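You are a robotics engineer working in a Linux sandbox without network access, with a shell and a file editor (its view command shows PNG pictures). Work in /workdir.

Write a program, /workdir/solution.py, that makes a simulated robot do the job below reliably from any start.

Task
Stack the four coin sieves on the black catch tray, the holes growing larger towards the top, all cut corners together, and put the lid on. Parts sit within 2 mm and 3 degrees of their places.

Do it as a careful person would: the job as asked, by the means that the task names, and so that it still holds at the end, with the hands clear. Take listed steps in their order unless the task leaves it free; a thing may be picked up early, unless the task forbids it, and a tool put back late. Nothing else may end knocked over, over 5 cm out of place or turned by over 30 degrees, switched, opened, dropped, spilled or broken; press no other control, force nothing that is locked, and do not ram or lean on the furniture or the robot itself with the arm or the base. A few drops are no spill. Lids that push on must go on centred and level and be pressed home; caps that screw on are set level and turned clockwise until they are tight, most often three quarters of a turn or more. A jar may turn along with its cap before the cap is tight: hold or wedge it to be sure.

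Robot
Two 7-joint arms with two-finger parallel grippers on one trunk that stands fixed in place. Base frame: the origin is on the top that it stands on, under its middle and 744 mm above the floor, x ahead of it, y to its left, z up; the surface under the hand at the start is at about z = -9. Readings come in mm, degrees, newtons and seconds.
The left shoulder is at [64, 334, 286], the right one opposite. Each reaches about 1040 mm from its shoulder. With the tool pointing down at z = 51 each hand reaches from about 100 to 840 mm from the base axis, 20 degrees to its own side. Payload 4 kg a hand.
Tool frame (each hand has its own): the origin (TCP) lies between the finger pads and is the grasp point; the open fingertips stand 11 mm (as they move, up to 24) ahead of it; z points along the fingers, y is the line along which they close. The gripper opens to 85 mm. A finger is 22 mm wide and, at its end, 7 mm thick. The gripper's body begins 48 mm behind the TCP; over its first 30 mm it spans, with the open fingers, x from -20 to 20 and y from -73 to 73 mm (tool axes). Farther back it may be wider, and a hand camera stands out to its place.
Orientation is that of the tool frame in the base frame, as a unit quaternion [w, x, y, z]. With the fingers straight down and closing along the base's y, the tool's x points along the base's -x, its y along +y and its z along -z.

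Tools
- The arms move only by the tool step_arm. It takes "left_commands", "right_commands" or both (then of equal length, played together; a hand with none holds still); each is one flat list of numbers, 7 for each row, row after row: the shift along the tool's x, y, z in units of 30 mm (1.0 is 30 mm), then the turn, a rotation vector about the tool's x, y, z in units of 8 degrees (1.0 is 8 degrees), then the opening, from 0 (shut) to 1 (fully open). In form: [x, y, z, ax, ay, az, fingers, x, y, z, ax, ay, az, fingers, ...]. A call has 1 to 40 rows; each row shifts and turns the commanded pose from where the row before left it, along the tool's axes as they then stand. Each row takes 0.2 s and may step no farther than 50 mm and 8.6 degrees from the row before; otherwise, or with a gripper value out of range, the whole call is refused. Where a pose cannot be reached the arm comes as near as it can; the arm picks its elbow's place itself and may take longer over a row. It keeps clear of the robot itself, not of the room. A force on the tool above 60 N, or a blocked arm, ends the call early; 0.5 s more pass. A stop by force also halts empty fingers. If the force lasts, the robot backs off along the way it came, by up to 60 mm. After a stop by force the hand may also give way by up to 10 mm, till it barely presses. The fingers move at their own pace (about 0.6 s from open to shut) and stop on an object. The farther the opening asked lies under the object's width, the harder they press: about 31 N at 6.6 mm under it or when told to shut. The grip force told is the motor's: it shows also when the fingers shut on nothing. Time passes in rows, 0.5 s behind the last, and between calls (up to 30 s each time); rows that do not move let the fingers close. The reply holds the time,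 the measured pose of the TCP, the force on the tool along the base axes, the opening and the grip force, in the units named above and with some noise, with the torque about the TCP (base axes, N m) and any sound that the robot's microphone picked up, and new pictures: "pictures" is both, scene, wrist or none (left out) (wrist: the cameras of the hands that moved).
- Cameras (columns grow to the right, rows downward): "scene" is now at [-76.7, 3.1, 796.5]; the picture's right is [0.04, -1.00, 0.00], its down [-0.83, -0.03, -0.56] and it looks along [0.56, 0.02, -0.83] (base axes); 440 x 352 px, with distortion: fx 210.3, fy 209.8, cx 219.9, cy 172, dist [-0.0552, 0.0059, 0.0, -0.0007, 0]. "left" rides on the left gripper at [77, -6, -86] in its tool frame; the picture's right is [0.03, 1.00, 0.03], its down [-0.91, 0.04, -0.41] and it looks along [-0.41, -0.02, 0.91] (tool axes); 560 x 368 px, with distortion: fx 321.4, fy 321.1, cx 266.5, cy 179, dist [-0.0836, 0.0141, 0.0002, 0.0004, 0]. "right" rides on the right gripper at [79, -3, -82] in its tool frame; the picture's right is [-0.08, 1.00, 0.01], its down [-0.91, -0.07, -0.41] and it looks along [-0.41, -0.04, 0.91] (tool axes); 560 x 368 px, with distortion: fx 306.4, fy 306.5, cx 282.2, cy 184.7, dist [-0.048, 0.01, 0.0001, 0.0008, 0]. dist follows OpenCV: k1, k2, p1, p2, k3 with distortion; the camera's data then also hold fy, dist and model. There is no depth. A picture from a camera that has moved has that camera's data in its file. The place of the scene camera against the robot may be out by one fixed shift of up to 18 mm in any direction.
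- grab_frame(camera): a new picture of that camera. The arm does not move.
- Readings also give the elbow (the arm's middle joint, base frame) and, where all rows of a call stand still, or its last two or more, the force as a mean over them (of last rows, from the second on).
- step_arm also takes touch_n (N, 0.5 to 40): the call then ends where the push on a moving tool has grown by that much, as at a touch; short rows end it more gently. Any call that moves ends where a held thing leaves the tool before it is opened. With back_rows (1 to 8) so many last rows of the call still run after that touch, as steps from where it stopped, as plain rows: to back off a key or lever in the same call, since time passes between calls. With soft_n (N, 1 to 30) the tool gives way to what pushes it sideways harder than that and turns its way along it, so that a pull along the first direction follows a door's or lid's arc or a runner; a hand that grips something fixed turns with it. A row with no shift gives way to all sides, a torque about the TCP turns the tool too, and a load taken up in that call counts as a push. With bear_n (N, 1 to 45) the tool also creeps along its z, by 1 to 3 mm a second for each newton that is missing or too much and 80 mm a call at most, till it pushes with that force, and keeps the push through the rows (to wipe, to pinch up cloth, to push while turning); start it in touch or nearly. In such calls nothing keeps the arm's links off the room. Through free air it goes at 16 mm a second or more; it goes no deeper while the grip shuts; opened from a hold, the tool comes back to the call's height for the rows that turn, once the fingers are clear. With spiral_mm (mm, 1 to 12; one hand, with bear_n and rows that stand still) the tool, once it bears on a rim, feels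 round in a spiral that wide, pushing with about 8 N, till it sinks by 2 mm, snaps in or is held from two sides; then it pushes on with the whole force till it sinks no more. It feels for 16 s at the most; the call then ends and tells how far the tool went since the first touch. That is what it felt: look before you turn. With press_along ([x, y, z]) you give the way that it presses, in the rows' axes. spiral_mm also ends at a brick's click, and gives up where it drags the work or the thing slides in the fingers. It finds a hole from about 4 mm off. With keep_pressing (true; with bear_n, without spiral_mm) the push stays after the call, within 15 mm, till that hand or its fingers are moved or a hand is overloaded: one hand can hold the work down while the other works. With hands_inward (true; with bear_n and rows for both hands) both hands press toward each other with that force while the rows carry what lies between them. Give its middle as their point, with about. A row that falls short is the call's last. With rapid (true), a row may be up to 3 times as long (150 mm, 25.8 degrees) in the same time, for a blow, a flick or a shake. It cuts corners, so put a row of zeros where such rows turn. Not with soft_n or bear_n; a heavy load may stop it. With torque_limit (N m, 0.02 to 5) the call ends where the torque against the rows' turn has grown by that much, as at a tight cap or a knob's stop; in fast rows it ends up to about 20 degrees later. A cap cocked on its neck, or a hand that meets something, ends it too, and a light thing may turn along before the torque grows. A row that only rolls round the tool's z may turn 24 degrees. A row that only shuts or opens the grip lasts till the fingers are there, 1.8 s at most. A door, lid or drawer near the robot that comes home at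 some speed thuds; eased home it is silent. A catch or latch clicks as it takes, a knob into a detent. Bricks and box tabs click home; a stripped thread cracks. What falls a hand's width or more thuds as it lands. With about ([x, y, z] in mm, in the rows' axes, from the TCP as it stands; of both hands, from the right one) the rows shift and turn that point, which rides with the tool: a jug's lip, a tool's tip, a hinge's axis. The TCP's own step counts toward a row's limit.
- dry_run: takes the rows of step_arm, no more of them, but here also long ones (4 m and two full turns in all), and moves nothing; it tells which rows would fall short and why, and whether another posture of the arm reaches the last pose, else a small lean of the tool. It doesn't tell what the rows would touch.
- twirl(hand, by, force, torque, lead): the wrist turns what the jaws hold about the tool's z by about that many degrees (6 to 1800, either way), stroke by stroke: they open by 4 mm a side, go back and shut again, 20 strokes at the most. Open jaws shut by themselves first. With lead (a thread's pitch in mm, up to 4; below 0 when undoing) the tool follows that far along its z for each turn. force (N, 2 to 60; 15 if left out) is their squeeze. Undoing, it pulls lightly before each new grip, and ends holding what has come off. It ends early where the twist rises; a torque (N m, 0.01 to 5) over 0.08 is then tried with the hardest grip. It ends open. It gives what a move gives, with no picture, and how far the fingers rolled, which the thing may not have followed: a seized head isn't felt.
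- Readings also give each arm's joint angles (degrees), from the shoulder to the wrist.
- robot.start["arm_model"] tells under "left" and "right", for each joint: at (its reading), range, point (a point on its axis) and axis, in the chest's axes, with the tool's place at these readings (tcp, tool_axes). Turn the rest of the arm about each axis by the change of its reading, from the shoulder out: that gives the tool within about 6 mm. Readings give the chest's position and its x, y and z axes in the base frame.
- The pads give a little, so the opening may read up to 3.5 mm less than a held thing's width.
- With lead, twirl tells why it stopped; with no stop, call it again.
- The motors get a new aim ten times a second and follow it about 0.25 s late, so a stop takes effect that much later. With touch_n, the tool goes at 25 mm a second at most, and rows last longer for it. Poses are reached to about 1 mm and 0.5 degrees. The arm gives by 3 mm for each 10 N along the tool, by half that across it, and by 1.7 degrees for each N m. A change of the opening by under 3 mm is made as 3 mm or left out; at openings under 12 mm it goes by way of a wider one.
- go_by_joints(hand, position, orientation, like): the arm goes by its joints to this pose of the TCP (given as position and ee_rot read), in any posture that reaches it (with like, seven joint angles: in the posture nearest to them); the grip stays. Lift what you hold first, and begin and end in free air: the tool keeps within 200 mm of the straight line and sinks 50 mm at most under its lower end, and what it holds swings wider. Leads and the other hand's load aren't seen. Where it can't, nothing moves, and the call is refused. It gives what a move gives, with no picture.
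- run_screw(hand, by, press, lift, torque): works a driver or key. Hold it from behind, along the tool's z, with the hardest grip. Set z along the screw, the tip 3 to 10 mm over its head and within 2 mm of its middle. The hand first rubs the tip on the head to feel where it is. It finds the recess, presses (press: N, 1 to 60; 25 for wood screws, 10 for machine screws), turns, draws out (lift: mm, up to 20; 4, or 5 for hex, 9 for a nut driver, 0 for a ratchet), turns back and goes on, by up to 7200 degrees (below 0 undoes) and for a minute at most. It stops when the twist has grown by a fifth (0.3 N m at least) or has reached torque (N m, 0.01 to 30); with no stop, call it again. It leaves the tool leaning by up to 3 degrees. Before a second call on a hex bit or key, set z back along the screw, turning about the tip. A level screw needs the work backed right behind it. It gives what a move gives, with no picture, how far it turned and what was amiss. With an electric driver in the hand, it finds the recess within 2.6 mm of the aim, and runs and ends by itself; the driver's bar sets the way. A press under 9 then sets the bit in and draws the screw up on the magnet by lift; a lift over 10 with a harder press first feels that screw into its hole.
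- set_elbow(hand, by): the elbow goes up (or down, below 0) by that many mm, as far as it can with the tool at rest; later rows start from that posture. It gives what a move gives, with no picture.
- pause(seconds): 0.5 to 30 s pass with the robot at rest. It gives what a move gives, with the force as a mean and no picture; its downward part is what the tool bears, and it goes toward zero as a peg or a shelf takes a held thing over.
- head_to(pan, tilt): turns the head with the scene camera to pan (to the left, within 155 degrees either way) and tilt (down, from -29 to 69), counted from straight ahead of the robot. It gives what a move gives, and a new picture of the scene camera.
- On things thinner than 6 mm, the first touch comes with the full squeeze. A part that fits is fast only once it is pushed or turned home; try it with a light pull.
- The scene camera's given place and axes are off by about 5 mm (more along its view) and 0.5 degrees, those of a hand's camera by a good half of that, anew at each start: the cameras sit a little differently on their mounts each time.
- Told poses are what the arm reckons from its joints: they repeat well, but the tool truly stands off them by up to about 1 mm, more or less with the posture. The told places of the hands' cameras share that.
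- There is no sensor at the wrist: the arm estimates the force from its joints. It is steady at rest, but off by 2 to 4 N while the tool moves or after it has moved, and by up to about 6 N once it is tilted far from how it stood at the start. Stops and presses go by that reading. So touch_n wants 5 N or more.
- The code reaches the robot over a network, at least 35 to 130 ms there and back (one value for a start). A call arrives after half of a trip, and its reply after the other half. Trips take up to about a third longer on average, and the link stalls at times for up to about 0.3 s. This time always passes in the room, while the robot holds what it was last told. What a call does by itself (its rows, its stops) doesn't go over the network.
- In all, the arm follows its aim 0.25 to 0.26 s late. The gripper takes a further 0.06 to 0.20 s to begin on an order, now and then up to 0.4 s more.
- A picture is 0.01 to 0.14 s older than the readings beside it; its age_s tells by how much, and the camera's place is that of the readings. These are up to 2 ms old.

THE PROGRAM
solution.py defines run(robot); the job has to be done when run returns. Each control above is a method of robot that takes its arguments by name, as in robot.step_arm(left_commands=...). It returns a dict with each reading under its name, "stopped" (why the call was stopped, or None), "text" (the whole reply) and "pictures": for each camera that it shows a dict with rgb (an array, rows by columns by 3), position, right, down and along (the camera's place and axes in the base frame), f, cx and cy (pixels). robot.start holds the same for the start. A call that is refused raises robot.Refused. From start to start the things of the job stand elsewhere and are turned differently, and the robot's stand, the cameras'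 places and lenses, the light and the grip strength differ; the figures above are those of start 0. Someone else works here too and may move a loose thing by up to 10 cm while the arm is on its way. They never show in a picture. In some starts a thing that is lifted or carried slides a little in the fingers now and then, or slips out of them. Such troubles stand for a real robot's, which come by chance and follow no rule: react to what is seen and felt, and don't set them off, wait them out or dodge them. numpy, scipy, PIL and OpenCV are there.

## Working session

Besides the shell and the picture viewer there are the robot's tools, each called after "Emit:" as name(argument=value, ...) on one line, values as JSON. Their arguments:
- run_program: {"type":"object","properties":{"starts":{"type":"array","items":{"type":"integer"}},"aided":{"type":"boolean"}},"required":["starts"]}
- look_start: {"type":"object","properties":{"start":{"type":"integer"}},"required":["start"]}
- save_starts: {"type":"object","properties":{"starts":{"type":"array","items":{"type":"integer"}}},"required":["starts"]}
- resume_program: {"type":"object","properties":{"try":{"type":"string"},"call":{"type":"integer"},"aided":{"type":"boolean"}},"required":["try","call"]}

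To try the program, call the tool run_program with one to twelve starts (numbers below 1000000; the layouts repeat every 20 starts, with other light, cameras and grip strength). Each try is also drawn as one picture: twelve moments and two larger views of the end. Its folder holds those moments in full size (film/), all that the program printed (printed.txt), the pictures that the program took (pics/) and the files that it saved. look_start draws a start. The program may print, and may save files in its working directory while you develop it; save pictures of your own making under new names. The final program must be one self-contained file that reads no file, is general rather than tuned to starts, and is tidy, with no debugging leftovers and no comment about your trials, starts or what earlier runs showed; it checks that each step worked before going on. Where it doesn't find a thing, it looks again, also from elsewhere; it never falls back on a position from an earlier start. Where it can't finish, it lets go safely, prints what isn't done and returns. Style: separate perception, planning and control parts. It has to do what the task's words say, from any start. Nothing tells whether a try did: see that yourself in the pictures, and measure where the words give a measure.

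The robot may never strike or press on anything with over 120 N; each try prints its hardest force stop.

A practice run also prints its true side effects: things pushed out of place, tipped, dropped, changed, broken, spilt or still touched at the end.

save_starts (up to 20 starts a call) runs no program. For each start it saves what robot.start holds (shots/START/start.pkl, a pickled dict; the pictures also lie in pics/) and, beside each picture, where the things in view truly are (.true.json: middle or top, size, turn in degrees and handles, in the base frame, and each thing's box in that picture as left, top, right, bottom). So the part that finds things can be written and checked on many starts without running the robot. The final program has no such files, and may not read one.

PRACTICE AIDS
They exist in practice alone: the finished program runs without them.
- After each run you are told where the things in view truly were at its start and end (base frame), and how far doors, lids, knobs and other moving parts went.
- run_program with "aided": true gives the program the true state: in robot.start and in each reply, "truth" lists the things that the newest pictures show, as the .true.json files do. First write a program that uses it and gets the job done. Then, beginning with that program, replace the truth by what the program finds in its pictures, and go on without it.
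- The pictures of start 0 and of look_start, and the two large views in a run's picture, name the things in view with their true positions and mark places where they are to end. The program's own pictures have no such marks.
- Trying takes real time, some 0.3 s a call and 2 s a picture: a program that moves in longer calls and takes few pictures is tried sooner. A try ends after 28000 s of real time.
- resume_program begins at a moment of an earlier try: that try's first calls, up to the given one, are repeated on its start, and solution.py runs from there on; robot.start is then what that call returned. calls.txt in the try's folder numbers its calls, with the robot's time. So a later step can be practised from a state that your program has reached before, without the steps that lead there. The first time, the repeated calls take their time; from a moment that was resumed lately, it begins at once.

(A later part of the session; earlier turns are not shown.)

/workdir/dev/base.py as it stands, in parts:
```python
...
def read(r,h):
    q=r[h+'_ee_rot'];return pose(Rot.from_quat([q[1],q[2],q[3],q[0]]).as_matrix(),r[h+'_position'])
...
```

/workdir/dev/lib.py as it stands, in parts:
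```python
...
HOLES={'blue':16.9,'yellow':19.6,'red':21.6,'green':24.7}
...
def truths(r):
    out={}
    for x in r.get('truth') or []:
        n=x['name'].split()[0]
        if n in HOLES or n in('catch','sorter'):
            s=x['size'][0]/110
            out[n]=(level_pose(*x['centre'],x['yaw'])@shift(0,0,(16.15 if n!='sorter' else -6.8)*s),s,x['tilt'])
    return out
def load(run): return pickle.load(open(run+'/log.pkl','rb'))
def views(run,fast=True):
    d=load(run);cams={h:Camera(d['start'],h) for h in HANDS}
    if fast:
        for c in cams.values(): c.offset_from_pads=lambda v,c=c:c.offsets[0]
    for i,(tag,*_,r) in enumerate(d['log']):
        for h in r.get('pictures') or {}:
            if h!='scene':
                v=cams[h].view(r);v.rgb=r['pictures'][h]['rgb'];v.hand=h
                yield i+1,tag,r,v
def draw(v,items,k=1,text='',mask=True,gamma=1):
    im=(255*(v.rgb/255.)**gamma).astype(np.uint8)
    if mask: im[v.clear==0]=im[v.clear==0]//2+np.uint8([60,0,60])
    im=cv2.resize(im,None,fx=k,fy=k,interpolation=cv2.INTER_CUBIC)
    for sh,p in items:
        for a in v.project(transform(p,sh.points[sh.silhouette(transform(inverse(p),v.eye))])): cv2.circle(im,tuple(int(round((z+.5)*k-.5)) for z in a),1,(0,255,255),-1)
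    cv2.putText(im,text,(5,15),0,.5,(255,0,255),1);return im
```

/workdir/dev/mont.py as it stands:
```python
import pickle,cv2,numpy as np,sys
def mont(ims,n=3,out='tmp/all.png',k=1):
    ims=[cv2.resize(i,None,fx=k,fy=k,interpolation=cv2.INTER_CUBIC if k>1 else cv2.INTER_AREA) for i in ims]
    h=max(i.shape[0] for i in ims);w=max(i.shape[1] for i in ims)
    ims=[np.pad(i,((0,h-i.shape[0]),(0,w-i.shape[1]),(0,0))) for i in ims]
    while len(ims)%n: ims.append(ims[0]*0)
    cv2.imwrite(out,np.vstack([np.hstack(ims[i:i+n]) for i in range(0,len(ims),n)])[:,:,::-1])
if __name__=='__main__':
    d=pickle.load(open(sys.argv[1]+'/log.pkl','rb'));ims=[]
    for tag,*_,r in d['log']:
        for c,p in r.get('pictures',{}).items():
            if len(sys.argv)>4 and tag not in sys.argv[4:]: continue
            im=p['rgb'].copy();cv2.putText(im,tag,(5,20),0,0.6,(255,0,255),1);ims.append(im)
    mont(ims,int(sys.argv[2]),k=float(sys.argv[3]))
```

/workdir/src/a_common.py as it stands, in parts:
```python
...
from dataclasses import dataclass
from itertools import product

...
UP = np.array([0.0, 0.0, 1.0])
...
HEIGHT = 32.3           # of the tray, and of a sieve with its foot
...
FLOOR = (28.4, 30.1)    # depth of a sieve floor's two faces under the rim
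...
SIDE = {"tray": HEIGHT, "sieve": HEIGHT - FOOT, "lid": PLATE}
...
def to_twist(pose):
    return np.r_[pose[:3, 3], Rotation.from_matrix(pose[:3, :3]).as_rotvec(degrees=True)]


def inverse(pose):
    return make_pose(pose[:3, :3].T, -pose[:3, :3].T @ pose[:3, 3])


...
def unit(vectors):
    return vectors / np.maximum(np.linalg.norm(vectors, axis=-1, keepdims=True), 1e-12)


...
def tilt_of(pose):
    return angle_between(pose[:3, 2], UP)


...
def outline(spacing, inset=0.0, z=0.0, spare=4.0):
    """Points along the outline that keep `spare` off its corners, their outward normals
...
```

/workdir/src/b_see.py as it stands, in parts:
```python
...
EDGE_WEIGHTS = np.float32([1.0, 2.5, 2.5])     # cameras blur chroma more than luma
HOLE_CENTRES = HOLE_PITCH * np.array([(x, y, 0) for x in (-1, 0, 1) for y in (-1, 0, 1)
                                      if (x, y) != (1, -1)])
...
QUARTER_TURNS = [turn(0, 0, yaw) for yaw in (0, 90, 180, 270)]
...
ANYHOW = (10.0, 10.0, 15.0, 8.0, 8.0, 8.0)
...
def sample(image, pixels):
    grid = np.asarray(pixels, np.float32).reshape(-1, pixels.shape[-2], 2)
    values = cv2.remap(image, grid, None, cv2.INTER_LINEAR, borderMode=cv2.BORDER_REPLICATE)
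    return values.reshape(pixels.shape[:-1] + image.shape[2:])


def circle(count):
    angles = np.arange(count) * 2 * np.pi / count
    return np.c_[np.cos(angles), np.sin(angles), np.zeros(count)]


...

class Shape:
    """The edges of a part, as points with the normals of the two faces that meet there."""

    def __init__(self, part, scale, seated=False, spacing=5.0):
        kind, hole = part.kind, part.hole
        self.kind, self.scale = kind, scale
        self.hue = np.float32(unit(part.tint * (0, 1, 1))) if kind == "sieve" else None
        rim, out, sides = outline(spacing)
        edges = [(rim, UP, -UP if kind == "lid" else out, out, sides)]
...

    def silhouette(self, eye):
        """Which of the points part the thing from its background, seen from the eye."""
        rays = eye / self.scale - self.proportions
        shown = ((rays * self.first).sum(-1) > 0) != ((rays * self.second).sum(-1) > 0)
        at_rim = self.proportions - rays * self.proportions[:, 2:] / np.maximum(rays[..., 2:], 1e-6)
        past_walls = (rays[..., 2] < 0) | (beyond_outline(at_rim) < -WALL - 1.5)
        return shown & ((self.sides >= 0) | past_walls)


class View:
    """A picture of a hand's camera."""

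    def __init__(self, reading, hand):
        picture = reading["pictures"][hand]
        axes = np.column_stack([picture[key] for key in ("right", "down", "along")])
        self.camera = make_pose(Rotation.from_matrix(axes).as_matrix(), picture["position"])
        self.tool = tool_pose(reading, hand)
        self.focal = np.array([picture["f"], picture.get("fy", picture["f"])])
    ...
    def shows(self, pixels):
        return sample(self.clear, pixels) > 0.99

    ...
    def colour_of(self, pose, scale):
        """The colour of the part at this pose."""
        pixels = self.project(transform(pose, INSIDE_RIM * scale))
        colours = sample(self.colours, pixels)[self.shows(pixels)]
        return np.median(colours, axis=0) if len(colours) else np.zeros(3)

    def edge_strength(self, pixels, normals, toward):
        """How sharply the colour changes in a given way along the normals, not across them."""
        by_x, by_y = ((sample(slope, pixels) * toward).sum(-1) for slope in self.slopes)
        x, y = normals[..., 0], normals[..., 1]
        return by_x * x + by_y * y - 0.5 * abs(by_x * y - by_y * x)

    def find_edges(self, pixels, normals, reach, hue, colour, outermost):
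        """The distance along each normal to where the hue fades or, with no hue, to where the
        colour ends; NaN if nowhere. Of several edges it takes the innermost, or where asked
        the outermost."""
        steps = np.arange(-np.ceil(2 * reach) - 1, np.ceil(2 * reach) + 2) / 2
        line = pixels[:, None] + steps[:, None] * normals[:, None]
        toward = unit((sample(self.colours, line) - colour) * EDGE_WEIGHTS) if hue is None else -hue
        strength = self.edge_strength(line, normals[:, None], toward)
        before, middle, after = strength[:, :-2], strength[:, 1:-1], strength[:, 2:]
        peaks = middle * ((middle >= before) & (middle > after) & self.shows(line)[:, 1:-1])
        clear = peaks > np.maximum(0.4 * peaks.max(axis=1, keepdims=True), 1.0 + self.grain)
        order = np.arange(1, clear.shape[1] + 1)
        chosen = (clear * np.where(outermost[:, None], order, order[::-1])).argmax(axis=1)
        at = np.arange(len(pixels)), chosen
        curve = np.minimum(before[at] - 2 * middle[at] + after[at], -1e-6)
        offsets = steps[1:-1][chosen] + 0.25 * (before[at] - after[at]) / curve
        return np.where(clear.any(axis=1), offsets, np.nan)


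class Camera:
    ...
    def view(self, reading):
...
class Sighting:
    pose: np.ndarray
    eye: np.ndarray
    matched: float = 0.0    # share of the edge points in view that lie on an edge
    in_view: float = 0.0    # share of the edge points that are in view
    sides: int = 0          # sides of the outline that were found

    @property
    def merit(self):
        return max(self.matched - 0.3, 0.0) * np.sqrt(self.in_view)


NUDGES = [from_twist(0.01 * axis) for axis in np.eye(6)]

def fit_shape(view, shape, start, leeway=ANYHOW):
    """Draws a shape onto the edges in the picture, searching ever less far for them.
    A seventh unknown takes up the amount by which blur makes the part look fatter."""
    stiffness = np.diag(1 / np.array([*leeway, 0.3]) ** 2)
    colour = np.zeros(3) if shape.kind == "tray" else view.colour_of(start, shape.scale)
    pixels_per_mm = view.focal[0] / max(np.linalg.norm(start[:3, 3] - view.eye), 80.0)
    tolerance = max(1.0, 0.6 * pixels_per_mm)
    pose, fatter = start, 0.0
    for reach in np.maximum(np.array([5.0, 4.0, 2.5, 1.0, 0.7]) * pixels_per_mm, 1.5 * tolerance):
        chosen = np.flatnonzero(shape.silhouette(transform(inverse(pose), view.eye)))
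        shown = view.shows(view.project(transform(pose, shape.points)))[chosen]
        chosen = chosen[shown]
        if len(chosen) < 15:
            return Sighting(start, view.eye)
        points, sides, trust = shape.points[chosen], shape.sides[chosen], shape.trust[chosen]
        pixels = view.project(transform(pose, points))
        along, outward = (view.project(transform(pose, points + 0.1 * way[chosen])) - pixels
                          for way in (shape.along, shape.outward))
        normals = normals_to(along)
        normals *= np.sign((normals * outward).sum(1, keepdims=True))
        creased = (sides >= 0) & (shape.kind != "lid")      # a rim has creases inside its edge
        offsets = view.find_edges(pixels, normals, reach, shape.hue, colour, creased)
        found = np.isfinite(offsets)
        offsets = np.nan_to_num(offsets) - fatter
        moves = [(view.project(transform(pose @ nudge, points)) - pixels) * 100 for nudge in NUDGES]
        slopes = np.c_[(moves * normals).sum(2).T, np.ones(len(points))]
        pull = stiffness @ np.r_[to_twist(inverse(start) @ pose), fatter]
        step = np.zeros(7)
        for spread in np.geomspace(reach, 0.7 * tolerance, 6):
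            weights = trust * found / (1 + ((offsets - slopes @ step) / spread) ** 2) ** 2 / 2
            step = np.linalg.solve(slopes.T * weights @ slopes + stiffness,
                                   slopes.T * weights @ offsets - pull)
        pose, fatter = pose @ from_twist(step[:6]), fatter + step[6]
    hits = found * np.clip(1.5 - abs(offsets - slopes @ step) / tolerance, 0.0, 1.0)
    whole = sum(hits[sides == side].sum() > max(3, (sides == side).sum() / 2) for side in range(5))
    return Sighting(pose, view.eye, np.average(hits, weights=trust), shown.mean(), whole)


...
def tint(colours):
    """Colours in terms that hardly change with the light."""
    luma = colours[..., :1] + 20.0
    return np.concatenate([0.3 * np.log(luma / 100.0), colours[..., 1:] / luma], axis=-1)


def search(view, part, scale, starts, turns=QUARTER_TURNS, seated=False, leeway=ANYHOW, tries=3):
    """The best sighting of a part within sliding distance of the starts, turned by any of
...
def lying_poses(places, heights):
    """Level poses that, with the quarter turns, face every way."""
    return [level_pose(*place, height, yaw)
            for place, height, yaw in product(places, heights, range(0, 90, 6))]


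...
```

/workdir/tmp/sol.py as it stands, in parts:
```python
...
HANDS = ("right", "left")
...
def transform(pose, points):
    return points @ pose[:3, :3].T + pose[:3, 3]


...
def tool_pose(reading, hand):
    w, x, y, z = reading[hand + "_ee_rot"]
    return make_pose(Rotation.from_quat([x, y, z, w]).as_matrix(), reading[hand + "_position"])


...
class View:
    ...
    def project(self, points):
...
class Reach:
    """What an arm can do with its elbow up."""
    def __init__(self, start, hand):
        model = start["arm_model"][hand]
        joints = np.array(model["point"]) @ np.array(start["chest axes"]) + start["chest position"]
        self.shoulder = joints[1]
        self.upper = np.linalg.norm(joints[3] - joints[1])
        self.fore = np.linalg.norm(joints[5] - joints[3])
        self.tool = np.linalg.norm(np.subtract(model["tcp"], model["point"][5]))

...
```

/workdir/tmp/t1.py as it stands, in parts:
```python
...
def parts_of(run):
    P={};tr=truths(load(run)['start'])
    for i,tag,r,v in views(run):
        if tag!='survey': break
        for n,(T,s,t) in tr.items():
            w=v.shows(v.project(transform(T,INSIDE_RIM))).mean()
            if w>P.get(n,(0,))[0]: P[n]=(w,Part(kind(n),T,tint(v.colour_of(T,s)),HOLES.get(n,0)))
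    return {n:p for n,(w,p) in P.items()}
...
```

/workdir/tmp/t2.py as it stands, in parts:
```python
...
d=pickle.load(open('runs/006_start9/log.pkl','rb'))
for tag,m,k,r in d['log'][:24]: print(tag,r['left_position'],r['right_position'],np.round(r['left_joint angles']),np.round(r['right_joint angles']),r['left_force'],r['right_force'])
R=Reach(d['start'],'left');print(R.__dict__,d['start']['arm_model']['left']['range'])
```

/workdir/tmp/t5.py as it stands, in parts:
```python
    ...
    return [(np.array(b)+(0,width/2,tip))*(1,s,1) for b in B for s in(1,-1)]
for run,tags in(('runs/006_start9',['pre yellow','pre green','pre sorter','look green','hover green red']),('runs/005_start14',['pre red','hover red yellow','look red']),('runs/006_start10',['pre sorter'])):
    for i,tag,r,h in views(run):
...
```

View /workdir/tmp/all.png

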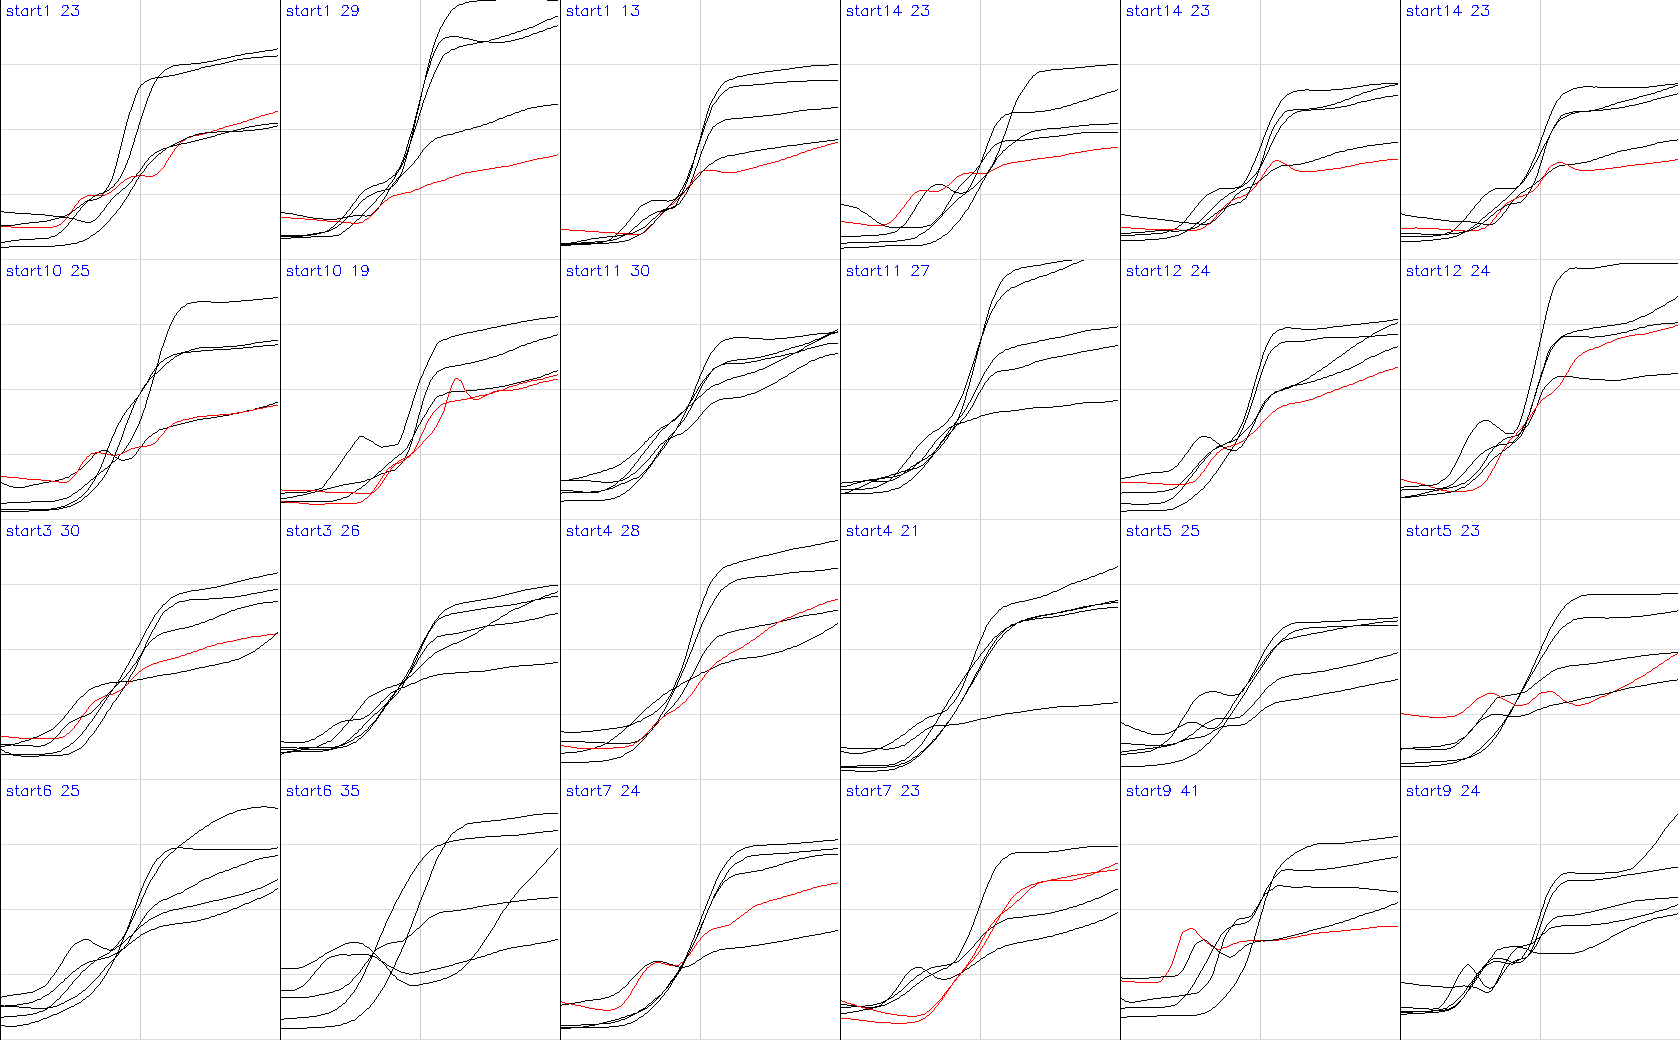

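```bash
cd /workdir && python3 - <<'EOF'
p='/workdir/src/b_see.py';s=open(p).read()
def rep(a,b):
    global s
    assert s.count(a)==1,(s.count(a),a);s=s.replace(a,b)
a=s.index('class Shape');b=s.index('    def silhouette')
s=s[:a]+'''INNER=(3.0,1.0)
def edges_of(part, seated, spacing):
    """A part's edges: points, their outward normals, their sides (-1 for a hole) and the
    normals of the two faces that meet there."""
    rim, out, sides = outline(spacing)
    yield rim, out, sides, UP, -UP if part.kind == "lid" else out
    if part.kind == "tray":
        yield *outline(spacing, INNER[0], -INNER[1]), UP, -UP
        yield *outline(spacing, 1.5, -HEIGHT), out, -UP
    if part.kind == "sieve":
        slant = -UP if seated else unit(6.0 * out - 3.5 * UP)
        yield rim - 0.4 * out - SIDE["sieve"] * UP, out, sides, out, slant
        yield rim * 0.93 - (HEIGHT - 0.8) * UP, out, sides, slant, -UP
        ring = circle(int(70 / spacing))
        for centre, (depth, face) in product(HOLE_CENTRES, zip(FLOOR, (UP, -UP))):
            yield centre + ring * part.hole / 2 - depth * UP, -ring, [-1] * len(ring), face, -ring


class Shape:
    """The points by which a part is told in a picture."""

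    def __init__(self, part, scale, seated=False, spacing=5.0):
        self.kind, self.scale = part.kind, scale
        self.hue = np.float32(unit(part.tint * (0, 1, 1))) if part.kind == "sieve" else None
        edges = list(edges_of(part, seated, spacing))
        self.proportions, out, self.first, self.second = (
            np.vstack([np.broadcast_to(edge[i], edge[0].shape) for edge in edges])
            for i in (0, 1, 3, 4))
        self.sides = np.concatenate([edge[2] for edge in edges])
        self.points = self.proportions * scale
        self.along = np.cross(UP, out)
        self.outward = unit(self.first + self.second + 0.01 * out)
        # The rim has creases just inside its outer edge. A wall seen at a grazing angle
        # mirrors the ground, which blurs its lower edge.
        self.outermost = (self.sides >= 0) & (self.first + self.second).any(axis=1)
        self.trust = np.where(self.outermost & (self.points[:, 2] < 0), 0.3, 1.0)

'''+s[b:]
rep('''        yield *outline(spacing, 1.5, -HEIGHT), out, -UP
''','''        yield rim - 1.5 * out - HEIGHT * UP, out, sides, out, -UP
''')
rep('''        creased = (sides >= 0) & (shape.kind != "lid")      # a rim has creases inside its edge
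        offsets = view.find_edges(pixels, normals, reach, shape.hue, colour, creased)
''','''        offsets = view.find_edges(pixels, normals, reach, toward, shape.outermost[chosen])
''')
rep('''    colour = np.zeros(3) if shape.kind == "tray" else view.colour_of(start, shape.scale)
''','''    toward = partial(shape.change_at_edge, view.colour_of(start, shape.scale))
''')
rep('''        return shown & ((self.sides >= 0) | past_walls)
''','''        return shown & ((self.sides >= 0) | past_walls)

    def change_at_edge(self, own, colours):
        """The way that colours change outward over an edge: a sieve's hue fades, the tray's
        black lightens, and the lid's own colour turns into any other."""
        if self.kind == "sieve":
            return -self.hue
        if self.kind == "tray":
            return np.float32([70, 0, 0]) / (colours[..., :1] + 20.0)
        return unit((colours - own) * EDGE_WEIGHTS)
''')
a=s.index('    def find_edges');b=s.index("        before, middle, after = ")
s=s[:a]+'''    def find_edges(self, pixels, normals, reach, toward, outermost):
        """The distance along each normal to a clear edge, or NaN. Of several it takes the
        innermost, or where asked the outermost."""
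        steps = np.arange(-np.ceil(2 * reach) - 1, np.ceil(2 * reach) + 2) / 2
        line = pixels[:, None] + steps[:, None] * normals[:, None]
        strength = self.edge_strength(line, normals[:, None], toward(sample(self.colours, line)))
'''+s[b:]
rep("(sides == side).sum() / 2)","(sides == side).sum() / 3)")
open(p,'w').write(s)
p='/workdir/src/a_common.py';s=open(p).read()
rep("from itertools","from functools import partial\nfrom itertools")
open(p,'w').write(s)
EOF
cat > tmp/t10.py <<'EOF'
import sys;sys.path.insert(0,'dev')
from lib import *
from t1 import parts_of
D=[]
for run in sorted(glob.glob('runs/00[56]_*')):
    P=parts_of(run);L=[];dz=[]
    for i,tag,r,v in views(run):
        w=tag.split()
        if w[0]=='look' and w[1] in HOLES:
            T,s,t=truths(r)[w[1]];dz.append((fit_shape(v,Shape(P[w[1]],s),T).pose-T)[2,3])
        if tag in('look catch','check catch'): L.append((run,v,P['catch'],*truths(r)['catch']))
    D+=[l+(np.median(dz),) for l in L]
rng=np.random.default_rng(0)
for inner in((2.5,1),(3,1),(3.3,2),(3.8,2)):
  sol.INNER=inner
  for lee in(ANYHOW,(10,10,3,1,1,8)):
    o=[]
    for run,v,p,T,s,tilt,dz in D:
        if tilt: continue
        f=search(v,p,s,lying_poses([T[:2,3]+rng.normal(0,5,2)],[T[2,3]+dz]),leeway=lee)
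        e=to_twist(inverse(T)@f.pose);o.append([f.matched,tilt_of(f.pose),abs(e[5]),e[2]-dz,np.hypot(*e[:2]),f.sides])
    a=np.array(o);print(inner,lee[3],'m %.2f/%.2f tilt %.2f/%.2f yaw %.1f z %+.2f+-%.2f xy %.1f/%.1f'%(np.median(a[:,0]),a[:,0].min(),np.median(a[:,1]),a[:,1].max(),a[:,2].max(),a[:,3].mean(),a[:,3].std(),np.median(a[:,4]),a[:,4].max()),a[:,5].min())
EOF
python3 tmp/t10.py
```

```text
(2.5, 1) 8.0 m 0.76/0.47 tilt 1.31/5.31 yaw 1.1 z -1.32+-2.14 xy 0.8/2.6 3.0
(2.5, 1) 1 m 0.75/0.51 tilt 0.44/1.11 yaw 0.8 z -0.56+-1.40 xy 0.7/2.6 4.0
(3, 1) 8.0 m 0.73/0.54 tilt 1.52/7.19 yaw 179.9 z -1.04+-2.22 xy 1.3/2.6 3.0
(3, 1) 1 m 0.73/0.47 tilt 0.67/1.26 yaw 180.0 z -0.95+-1.94 xy 1.2/2.6 3.0
(3.3, 2) 8.0 m 0.64/0.47 tilt 1.78/8.69 yaw 1.1 z -1.33+-2.47 xy 1.5/2.8 3.0
(3.3, 2) 1 m 0.63/0.46 tilt 0.49/1.09 yaw 179.8 z -0.89+-1.85 xy 1.2/2.7 4.0
(3.8, 2) 8.0 m 0.56/0.44 tilt 2.48/9.90 yaw 1.3 z -0.46+-2.53 xy 1.7/3.6 4.0
(3.8, 2) 1 m 0.56/0.37 tilt 0.39/1.31 yaw 179.9 z -0.26+-2.12 xy 1.6/3.6 3.0
```

```bash
cd /workdir && cat > tmp/t11.py <<'EOF'
import sys;sys.path.insert(0,'dev')
from lib import *
from t1 import parts_of
ims=[];sol.INNER=(2.5,1)
for run in('006_start9','006_start6','006_start4'):
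    run='runs/'+run;P=parts_of(run)
    for i,tag,r,v in views(run):
        if tag!='look catch': continue
        T,s,tilt=truths(r)['catch'];f=search(v,P['catch'],s,lying_poses([T[:2,3]],[T[2,3]]))
        k=2.6;size=560;im=draw(v,[(Shape(P['catch'],s,spacing=15),f.pose)],k,'',False,.55);c=v.project(T[:3,3][None])[0]*k
        x=int(np.clip(c[0]-size/2,0,im.shape[1]-size));y=int(np.clip(c[1]-size/2,0,im.shape[0]-size));im=im[y:y+size,x:x+size].copy();cv2.putText(im,'%.2f %.1f'%(f.matched,tilt_of(f.pose)),(5,15),0,.5,(255,0,255),1);ims.append(im)
mont(ims,3)
EOF
python3 tmp/t11.py
```

```text
(no output)
```

View /workdir/tmp/all.png

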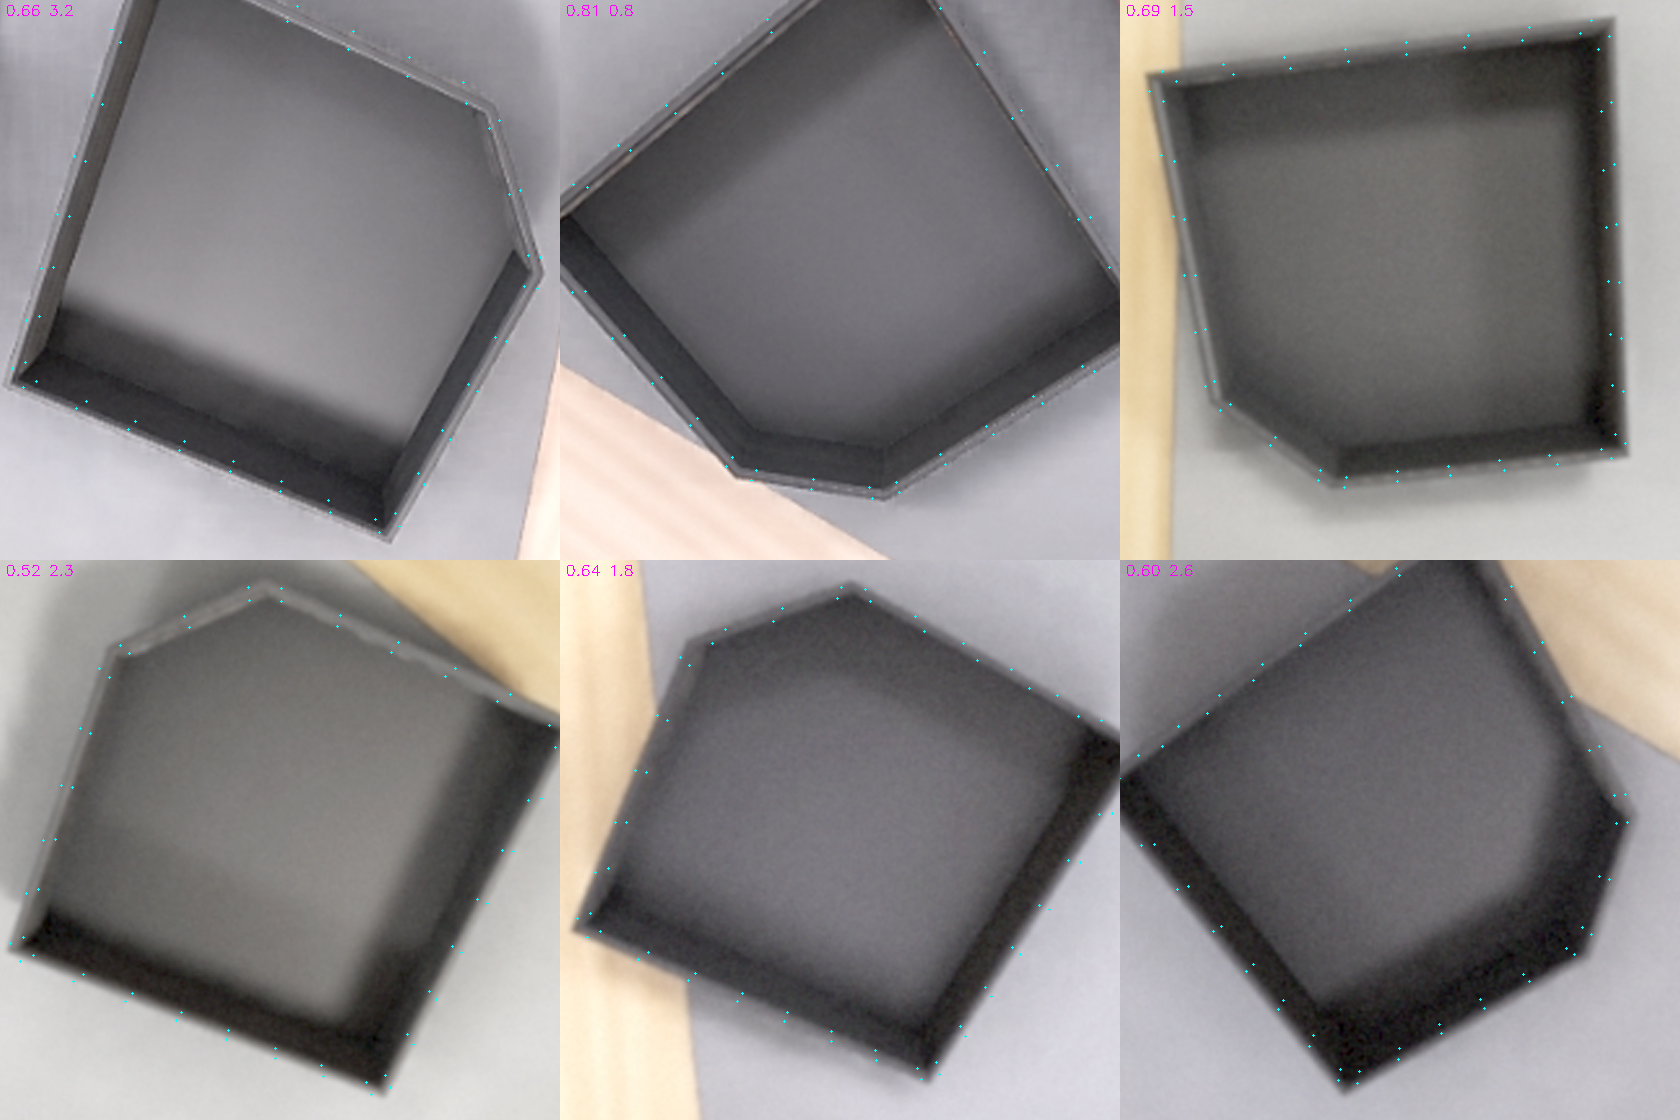

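```bash
cd /workdir && python3 - <<'EOF'
p='/workdir/src/b_see.py';s=open(p).read()
def rep(a,b):
    global s
    assert s.count(a)==1,(s.count(a),a);s=s.replace(a,b)
rep("INNER=(3.0,1.0)\n","")
rep("        yield *outline(spacing, INNER[0], -INNER[1]), UP, -UP\n","")
rep('''        # The rim has creases just inside its outer edge. A wall seen at a grazing angle
        # mirrors the ground, which blurs its lower edge.
        self.outermost = (self.sides >= 0) & (self.first + self.second).any(axis=1)
''','''        # A rim has creases just inside its edge. A wall seen at a grazing angle mirrors
        # the ground, which blurs its lower edge.
        self.outermost = (self.sides >= 0) & (part.kind != "lid")
''')
open(p,'w').write(s)
s=open('/workdir/tmp/t10.py').read()
rep("for inner in((2.5,1),(3,1),(3.3,2),(3.8,2)):\n  sol.INNER=inner","""V={'lin':lambda s,o,c:unit(c*EDGE_WEIGHTS),'own':lambda s,o,c:unit((c-o)*EDGE_WEIGHTS),
'win':lambda s,o,c:unit(c*EDGE_WEIGHTS)*np.clip((c[...,:1]-o[0]-10)/25,0,1),
'win2':lambda s,o,c:unit(c*EDGE_WEIGHTS)*np.clip((c[...,:1]-o[0]-15)/20,0,1)*np.minimum(1,(o[0]+45)/(c[...,:1]+1))**2,
'win3':lambda s,o,c:unit(c*EDGE_WEIGHTS)*np.clip((c[...,:1]-o[0]-5)/25,0,1)*np.minimum(1,(o[0]+60)/(c[...,:1]+1))}
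for inner in V:
  Shape.change_at_edge=V[inner]""")
rep("(ANYHOW,(10,10,3,1,1,8))","(ANYHOW,(10,10,2,.6,.6,8),(10,10,.5,.2,.2,8))")
open('/workdir/tmp/t10.py','w').write(s)
EOF
python3 tmp/t10.py
```

```text
lin 8.0 m 0.92/0.71 tilt 0.66/7.06 yaw 1.0 z -0.62+-1.40 xy 1.1/2.7 3.0
lin 0.6 m 0.91/0.69 tilt 0.12/0.60 yaw 0.7 z -0.53+-0.71 xy 0.9/2.9 3.0
lin 0.2 m 0.89/0.55 tilt 0.01/0.04 yaw 0.7 z -0.08+-0.13 xy 0.8/3.0 2.0
own 8.0 m 0.92/0.70 tilt 0.71/3.54 yaw 0.9 z -1.12+-1.43 xy 0.9/3.4 3.0
own 0.6 m 0.91/0.69 tilt 0.12/0.47 yaw 0.7 z -0.56+-0.64 xy 0.9/2.9 3.0
own 0.2 m 0.89/0.55 tilt 0.02/0.05 yaw 0.7 z -0.09+-0.13 xy 0.9/3.0 2.0
win 8.0 m 0.92/0.70 tilt 0.76/9.72 yaw 90.1 z -0.36+-1.55 xy 1.3/2.5 3.0
win 0.6 m 0.93/0.70 tilt 0.11/0.59 yaw 0.8 z -0.59+-0.61 xy 1.0/2.6 3.0
win 0.2 m 0.91/0.55 tilt 0.01/0.04 yaw 0.7 z -0.09+-0.12 xy 1.0/2.6 2.0
win2 8.0 m 0.93/0.75 tilt 1.09/18.44 yaw 84.2 z -1.82+-1.91 xy 1.0/7.2 3.0
win2 0.6 m 0.92/0.73 tilt 0.16/0.58 yaw 1.0 z -1.70+-0.96 xy 1.3/2.4 3.0
win2 0.2 m 0.87/0.49 tilt 0.02/0.07 yaw 89.6 z -0.28+-0.16 xy 1.1/2.6 2.0
win3 8.0 m 0.93/0.77 tilt 1.17/20.18 yaw 5.5 z -0.78+-2.01 xy 1.3/7.8 3.0
win3 0.6 m 0.92/0.73 tilt 0.13/0.62 yaw 0.8 z -0.94+-0.76 xy 1.1/2.6 3.0
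win3 0.2 m 0.90/0.51 tilt 0.02/0.05 yaw 0.8 z -0.18+-0.13 xy 1.0/2.6 2.0
```

```bash
cd /workdir && python3 - <<'EOF'
p='/workdir/src/b_see.py';s=open(p).read()
def rep(a,b):
    global s
    assert s.count(a)==1,(s.count(a),a);s=s.replace(a,b)
rep('''        if self.kind == "tray":
            return np.float32([70, 0, 0]) / (colours[..., :1] + 20.0)
        return unit((colours - own) * EDGE_WEIGHTS)
''','''        return unit((colours - own * (self.kind == "lid")) * EDGE_WEIGHTS)
''')
rep('''        """The distance along each normal to a clear edge, or NaN. Of several it takes the
        innermost, or where asked the outermost."""''','''        """The distance along each normal to a clear edge, and its strength (0 for none).
        Of several it takes the innermost, or where asked the outermost."""''')
rep('''        return np.where(clear.any(axis=1), offsets, np.nan)''','''        return offsets * clear[at], peaks[at] * clear[at]''')
rep('''        offsets = view.find_edges(pixels, normals, reach, toward, shape.outermost[chosen])
        found = np.isfinite(offsets)
        offsets = np.nan_to_num(offsets) - fatter
''','''        offsets, strength = view.find_edges(pixels, normals, reach, toward, shape.outermost[chosen])
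        offsets -= fatter
        found = np.minimum(strength / (0.3 * np.median(strength) + 1.0), 1.0)
''')
rep('''    return Sighting(pose, view.eye, np.average(hits, weights=trust), shown.mean(), whole)
''','''    return Sighting(pose, view.eye, np.average(hits, weights=trust), shown.mean(), whole,
                    bareness_of_cut(view, pose, shape))
''')
rep('''NUDGES =''','''def bareness_of_cut(view, pose, shape):
    """From -1 to 1: by how much less of the part shows in the corner that should be cut
    than in the barest of the other three."""
    patch = shape.scale * np.array([(x, -y, 0) for x, y in product((40, 45, 50), repeat=2) if x + y > 85])
    pixels = view.project(np.array([transform(pose @ quarter, patch) for quarter in QUARTER_TURNS]))
    own, tints = tint(view.colour_of(pose, shape.scale)), tint(sample(view.colours, pixels))
    if shape.kind == "lid":
        bare = np.linalg.norm(tints - own, axis=-1)
    else:
        bare = np.maximum((tints - own) @ ((1, 0, 0) if shape.hue is None else -shape.hue), 0)
    bare = np.median(bare * view.shows(pixels), axis=1)
    return (bare[0] - bare[1:].max()) / (bare.max() + 0.02)


NUDGES =''')
rep('''    sides: int = 0          # sides of the outline that were found
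''','''    sides: int = 0          # sides of the outline that were found
    cut: float = 0.0        # how plainly the right corner is the cut one
''')
rep("max(self.matched - 0.3, 0.0)","max(self.matched + 0.1 * self.cut - 0.3, 0.0)")
open(p,'w').write(s)
EOF
cat > tmp/t12.py <<'EOF'
import sys;sys.path.insert(0,'dev')
from lib import *
from t1 import parts_of
D=defaultdict(list)
for run in sorted(glob.glob('runs/00[56]_*')):
    P=parts_of(run)
    for i,tag,r,v in views(run):
        w=tag.split()
        if w[0] not in('look','check'): continue
        n=w[1];T,s,t=truths(r)[n];sh=Shape(P[n],s,w[0]=='check')
        F=[fit_shape(v,sh,T@q,(10,10,2,.6,.6,8) if n=='catch' else ANYHOW) for q in QUARTER_TURNS]
        D[n].append([F[0].matched,F[0].matched-max(f.matched for f in F[1:]),F[0].cut,F[0].merit-max(f.merit for f in F[1:]),max(f.matched for f in F[1:]),F[0].sides])
for n,a in D.items(): print(n,np.min(a,0),np.median(a,0),np.max(a,0))
EOF
python3 tmp/t12.py
```

```text
catch [0.67 0.02 0.8  0.2  0.6  3.  ] [0.86 0.14 0.95 0.33 0.72 5.  ] [0.98 0.24 0.96 0.43 0.79 5.  ]
blue [0.98 0.13 0.55 0.24 0.81 4.  ] [0.99 0.16 0.81 0.33 0.83 5.  ] [1.   0.18 0.96 0.36 0.87 5.  ]
yellow [0.88 0.11 0.81 0.3  0.76 4.  ] [1.   0.15 0.94 0.34 0.83 5.  ] [1.   0.18 0.95 0.37 0.86 5.  ]
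red [ 0.48 -0.3   0.67 -0.15  0.78  3.  ] [1.   0.15 0.91 0.34 0.83 5.  ] [1.   0.18 0.97 0.36 0.85 5.  ]
green [0.96 0.11 0.78 0.3  0.81 4.  ] [1.   0.16 0.89 0.34 0.83 5.  ] [1.   0.18 0.94 0.36 0.87 5.  ]
sorter [0.97 0.18 0.7  0.36 0.76 5.  ] [1.   0.23 0.83 0.4  0.76 5.  ] [1.   0.24 0.93 0.42 0.82 5.  ]
```

```bash
cd /workdir && cat > tmp/t13.py <<'EOF'
import sys;sys.path.insert(0,'dev')
from lib import *
for run in ('runs/006_start9','runs/005_start14','runs/006_start2'):
    L=load(run)['log']
    for (t0,_,_,a),(tag,m,k,r),(_,_,_,c) in zip(L,L[1:],L[2:]):
        if tag.startswith('set') and 'touch_n' in k:
            h=min(HANDS,key=lambda h:r[h+'_position'][2])
            print(tag,'h %.1f then %.1f'%(r[h+'_position'][2]-a[h+'_position'][2]+12,c[h+'_position'][2]-a[h+'_position'][2]+12),np.subtract(r[h+'_force'],a[h+'_force']),r['stopped'])
d=load('runs/006_start9');print(Reach(d['start'],'left').__dict__)
for h in HANDS: print(d['start']['arm_model'][h]['range'],d['start']['arm_model'][h]['axis'][0])
for s in range(0,20,2):
    st=pickle.load(open(f'shots/{s}/start.pkl','rb'));print(st['left_position'],st['right_position'],np.round(st['left_joint angles']),np.round(st['right_joint angles']),[round(st['pictures'][h]['f']) for h in HANDS],st['pictures']['left']['rgb'].shape)
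L=load('runs/003_start0')['log']
for x in L:
    if x[-1].get('stopped'): print(x[0],x[-1]['stopped'])
EOF
python3 tmp/t13.py
```

```text
set blue h -0.2 then -0.1 [-0.9  2.   5.5] None
set yellow h 0.1 then -1.6 [-1.6  0.1  2.6] None
set red h -0.1 then -0.1 [-1.  -1.2  5.8] None
set green h -1.4 then -3.2 [-2.2  0.   2.6] None
set sorter h 0.1 then 0.0 [-1.2 -0.4  6.1] None
set catch h -0.9 then -2.0 [1.2 1.  1. ] None
set blue h 1.5 then 1.6 [-2.9 -1.3  5.2] None
set yellow h 1.5 then 1.5 [-0.3 -1.4  3.3] None
set red h -1.2 then -1.3 [ 0.6 -0.6  3.8] None
set green h 1.9 then 1.8 [-1.2  0.2  1. ] stopped in row 8 (right hand): the force on the tool changed by as much as was asked; the commanded pose now lies on the row's line, as far along as the tool got
set sorter h 0.8 then 0.7 [-2.1  0.8  4.9] None
set catch h 1.1 then 1.2 [0.5 0.3 5. ] None
set blue h 0.0 then -0.1 [-0.6  0.8  3.7] None
set yellow h 0.5 then 0.4 [0.5 0.3 5.5] None
set red h -2.3 then -2.4 [1.  0.4 1. ] None
{'shoulder': array([ 60.73, 335.29, 285.9 ]), 'upper': np.float64(420.8281125264334), 'fore': np.float64(314.43476417961836), 'tool': np.float64(309.5000161550884)}
[[-175.0, 175.0], [-126.0, 126.0], [-175.0, 175.0], [2.0, 145.0], [-175.0, 175.0], [-117.0, 117.0], [-175.0, 175.0]] [0.0, 0.0, 1.0]
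[[-175.0, 175.0], [-126.0, 126.0], [-175.0, 175.0], [2.0, 145.0], [-175.0, 175.0], [-117.0, 117.0], [-175.0, 175.0]] [0.0, 0.0, -1.0]
[475.0, 332.1, 272.2] [450.3, -94.0, 281.0] [  44.   25.   66.   95.  -24.   76. -154.] [ 12.  24. -29.  84.  12.  75. 138.] [306, 321] (368, 560, 3)
[491.6, 232.4, 307.4] [437.5, -141.5, 306.6] [-29.  38. -76.  82.  36.  88. 134.] [  3.  19. -32.  87.  10.  77. 144.] [333, 314] (368, 560, 3)
[464.7, 281.6, 320.4] [433.3, -153.1, 295.2] [-40.  32. -77.  87.  31.  86. 143.] [ -5.  20. -42.  90.  14.  76. 141.] [315, 333] (368, 560, 3)
[439.3, 135.4, 350.3] [507.9, -303.9, 249.1] [ 11.  17. -23.  79.   7.  85. 147.] [-33.  34. -60.  89.  30.  75. 149.] [364, 306] (368, 560, 3)
[418.4, 191.7, 343.1] [499.4, -216.5, 302.8] [-29.  25. -75.  87.  24.  86. 134.] [-22.  32. -61.  81.  28.  83. 141.] [331, 314] (368, 560, 3)
[438.4, 137.5, 341.8] [483.9, -246.4, 275.3] [  1.  19. -37.  81.  12.  84. 142.] [-30.  34. -68.  88.  31.  79. 139.] [290, 342] (368, 560, 3)
[455.8, 296.1, 320.6] [438.8, -135.4, 269.4] [-39.  23. -64.  88.  21.  81. 154.] [  2.  22. -35.  91.  13.  72. 141.] [325, 343] (368, 560, 3)
[422.7, 182.0, 320.9] [436.7, -145.1, 327.7] [ -6.  15. -37.  90.   9.  78. 148.] [ -2.  19. -39.  84.  12.  81. 142.] [353, 350] (368, 560, 3)
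[433.6, 328.7, 342.3] [454.9, -69.1, 278.6] [-54.  27. -83.  89.  27.  87. 151.] [ 18.  26. -24.  81.  10.  76. 138.] [332, 309] (368, 560, 3)
[485.2, 244.6, 280.5] [451.1, -90.5, 243.3] [-28.  31. -63.  88.  28.  78. 142.] [ 14.  26. -26.  88.  12.  69. 138.] [349, 343] (368, 560, 3)
```

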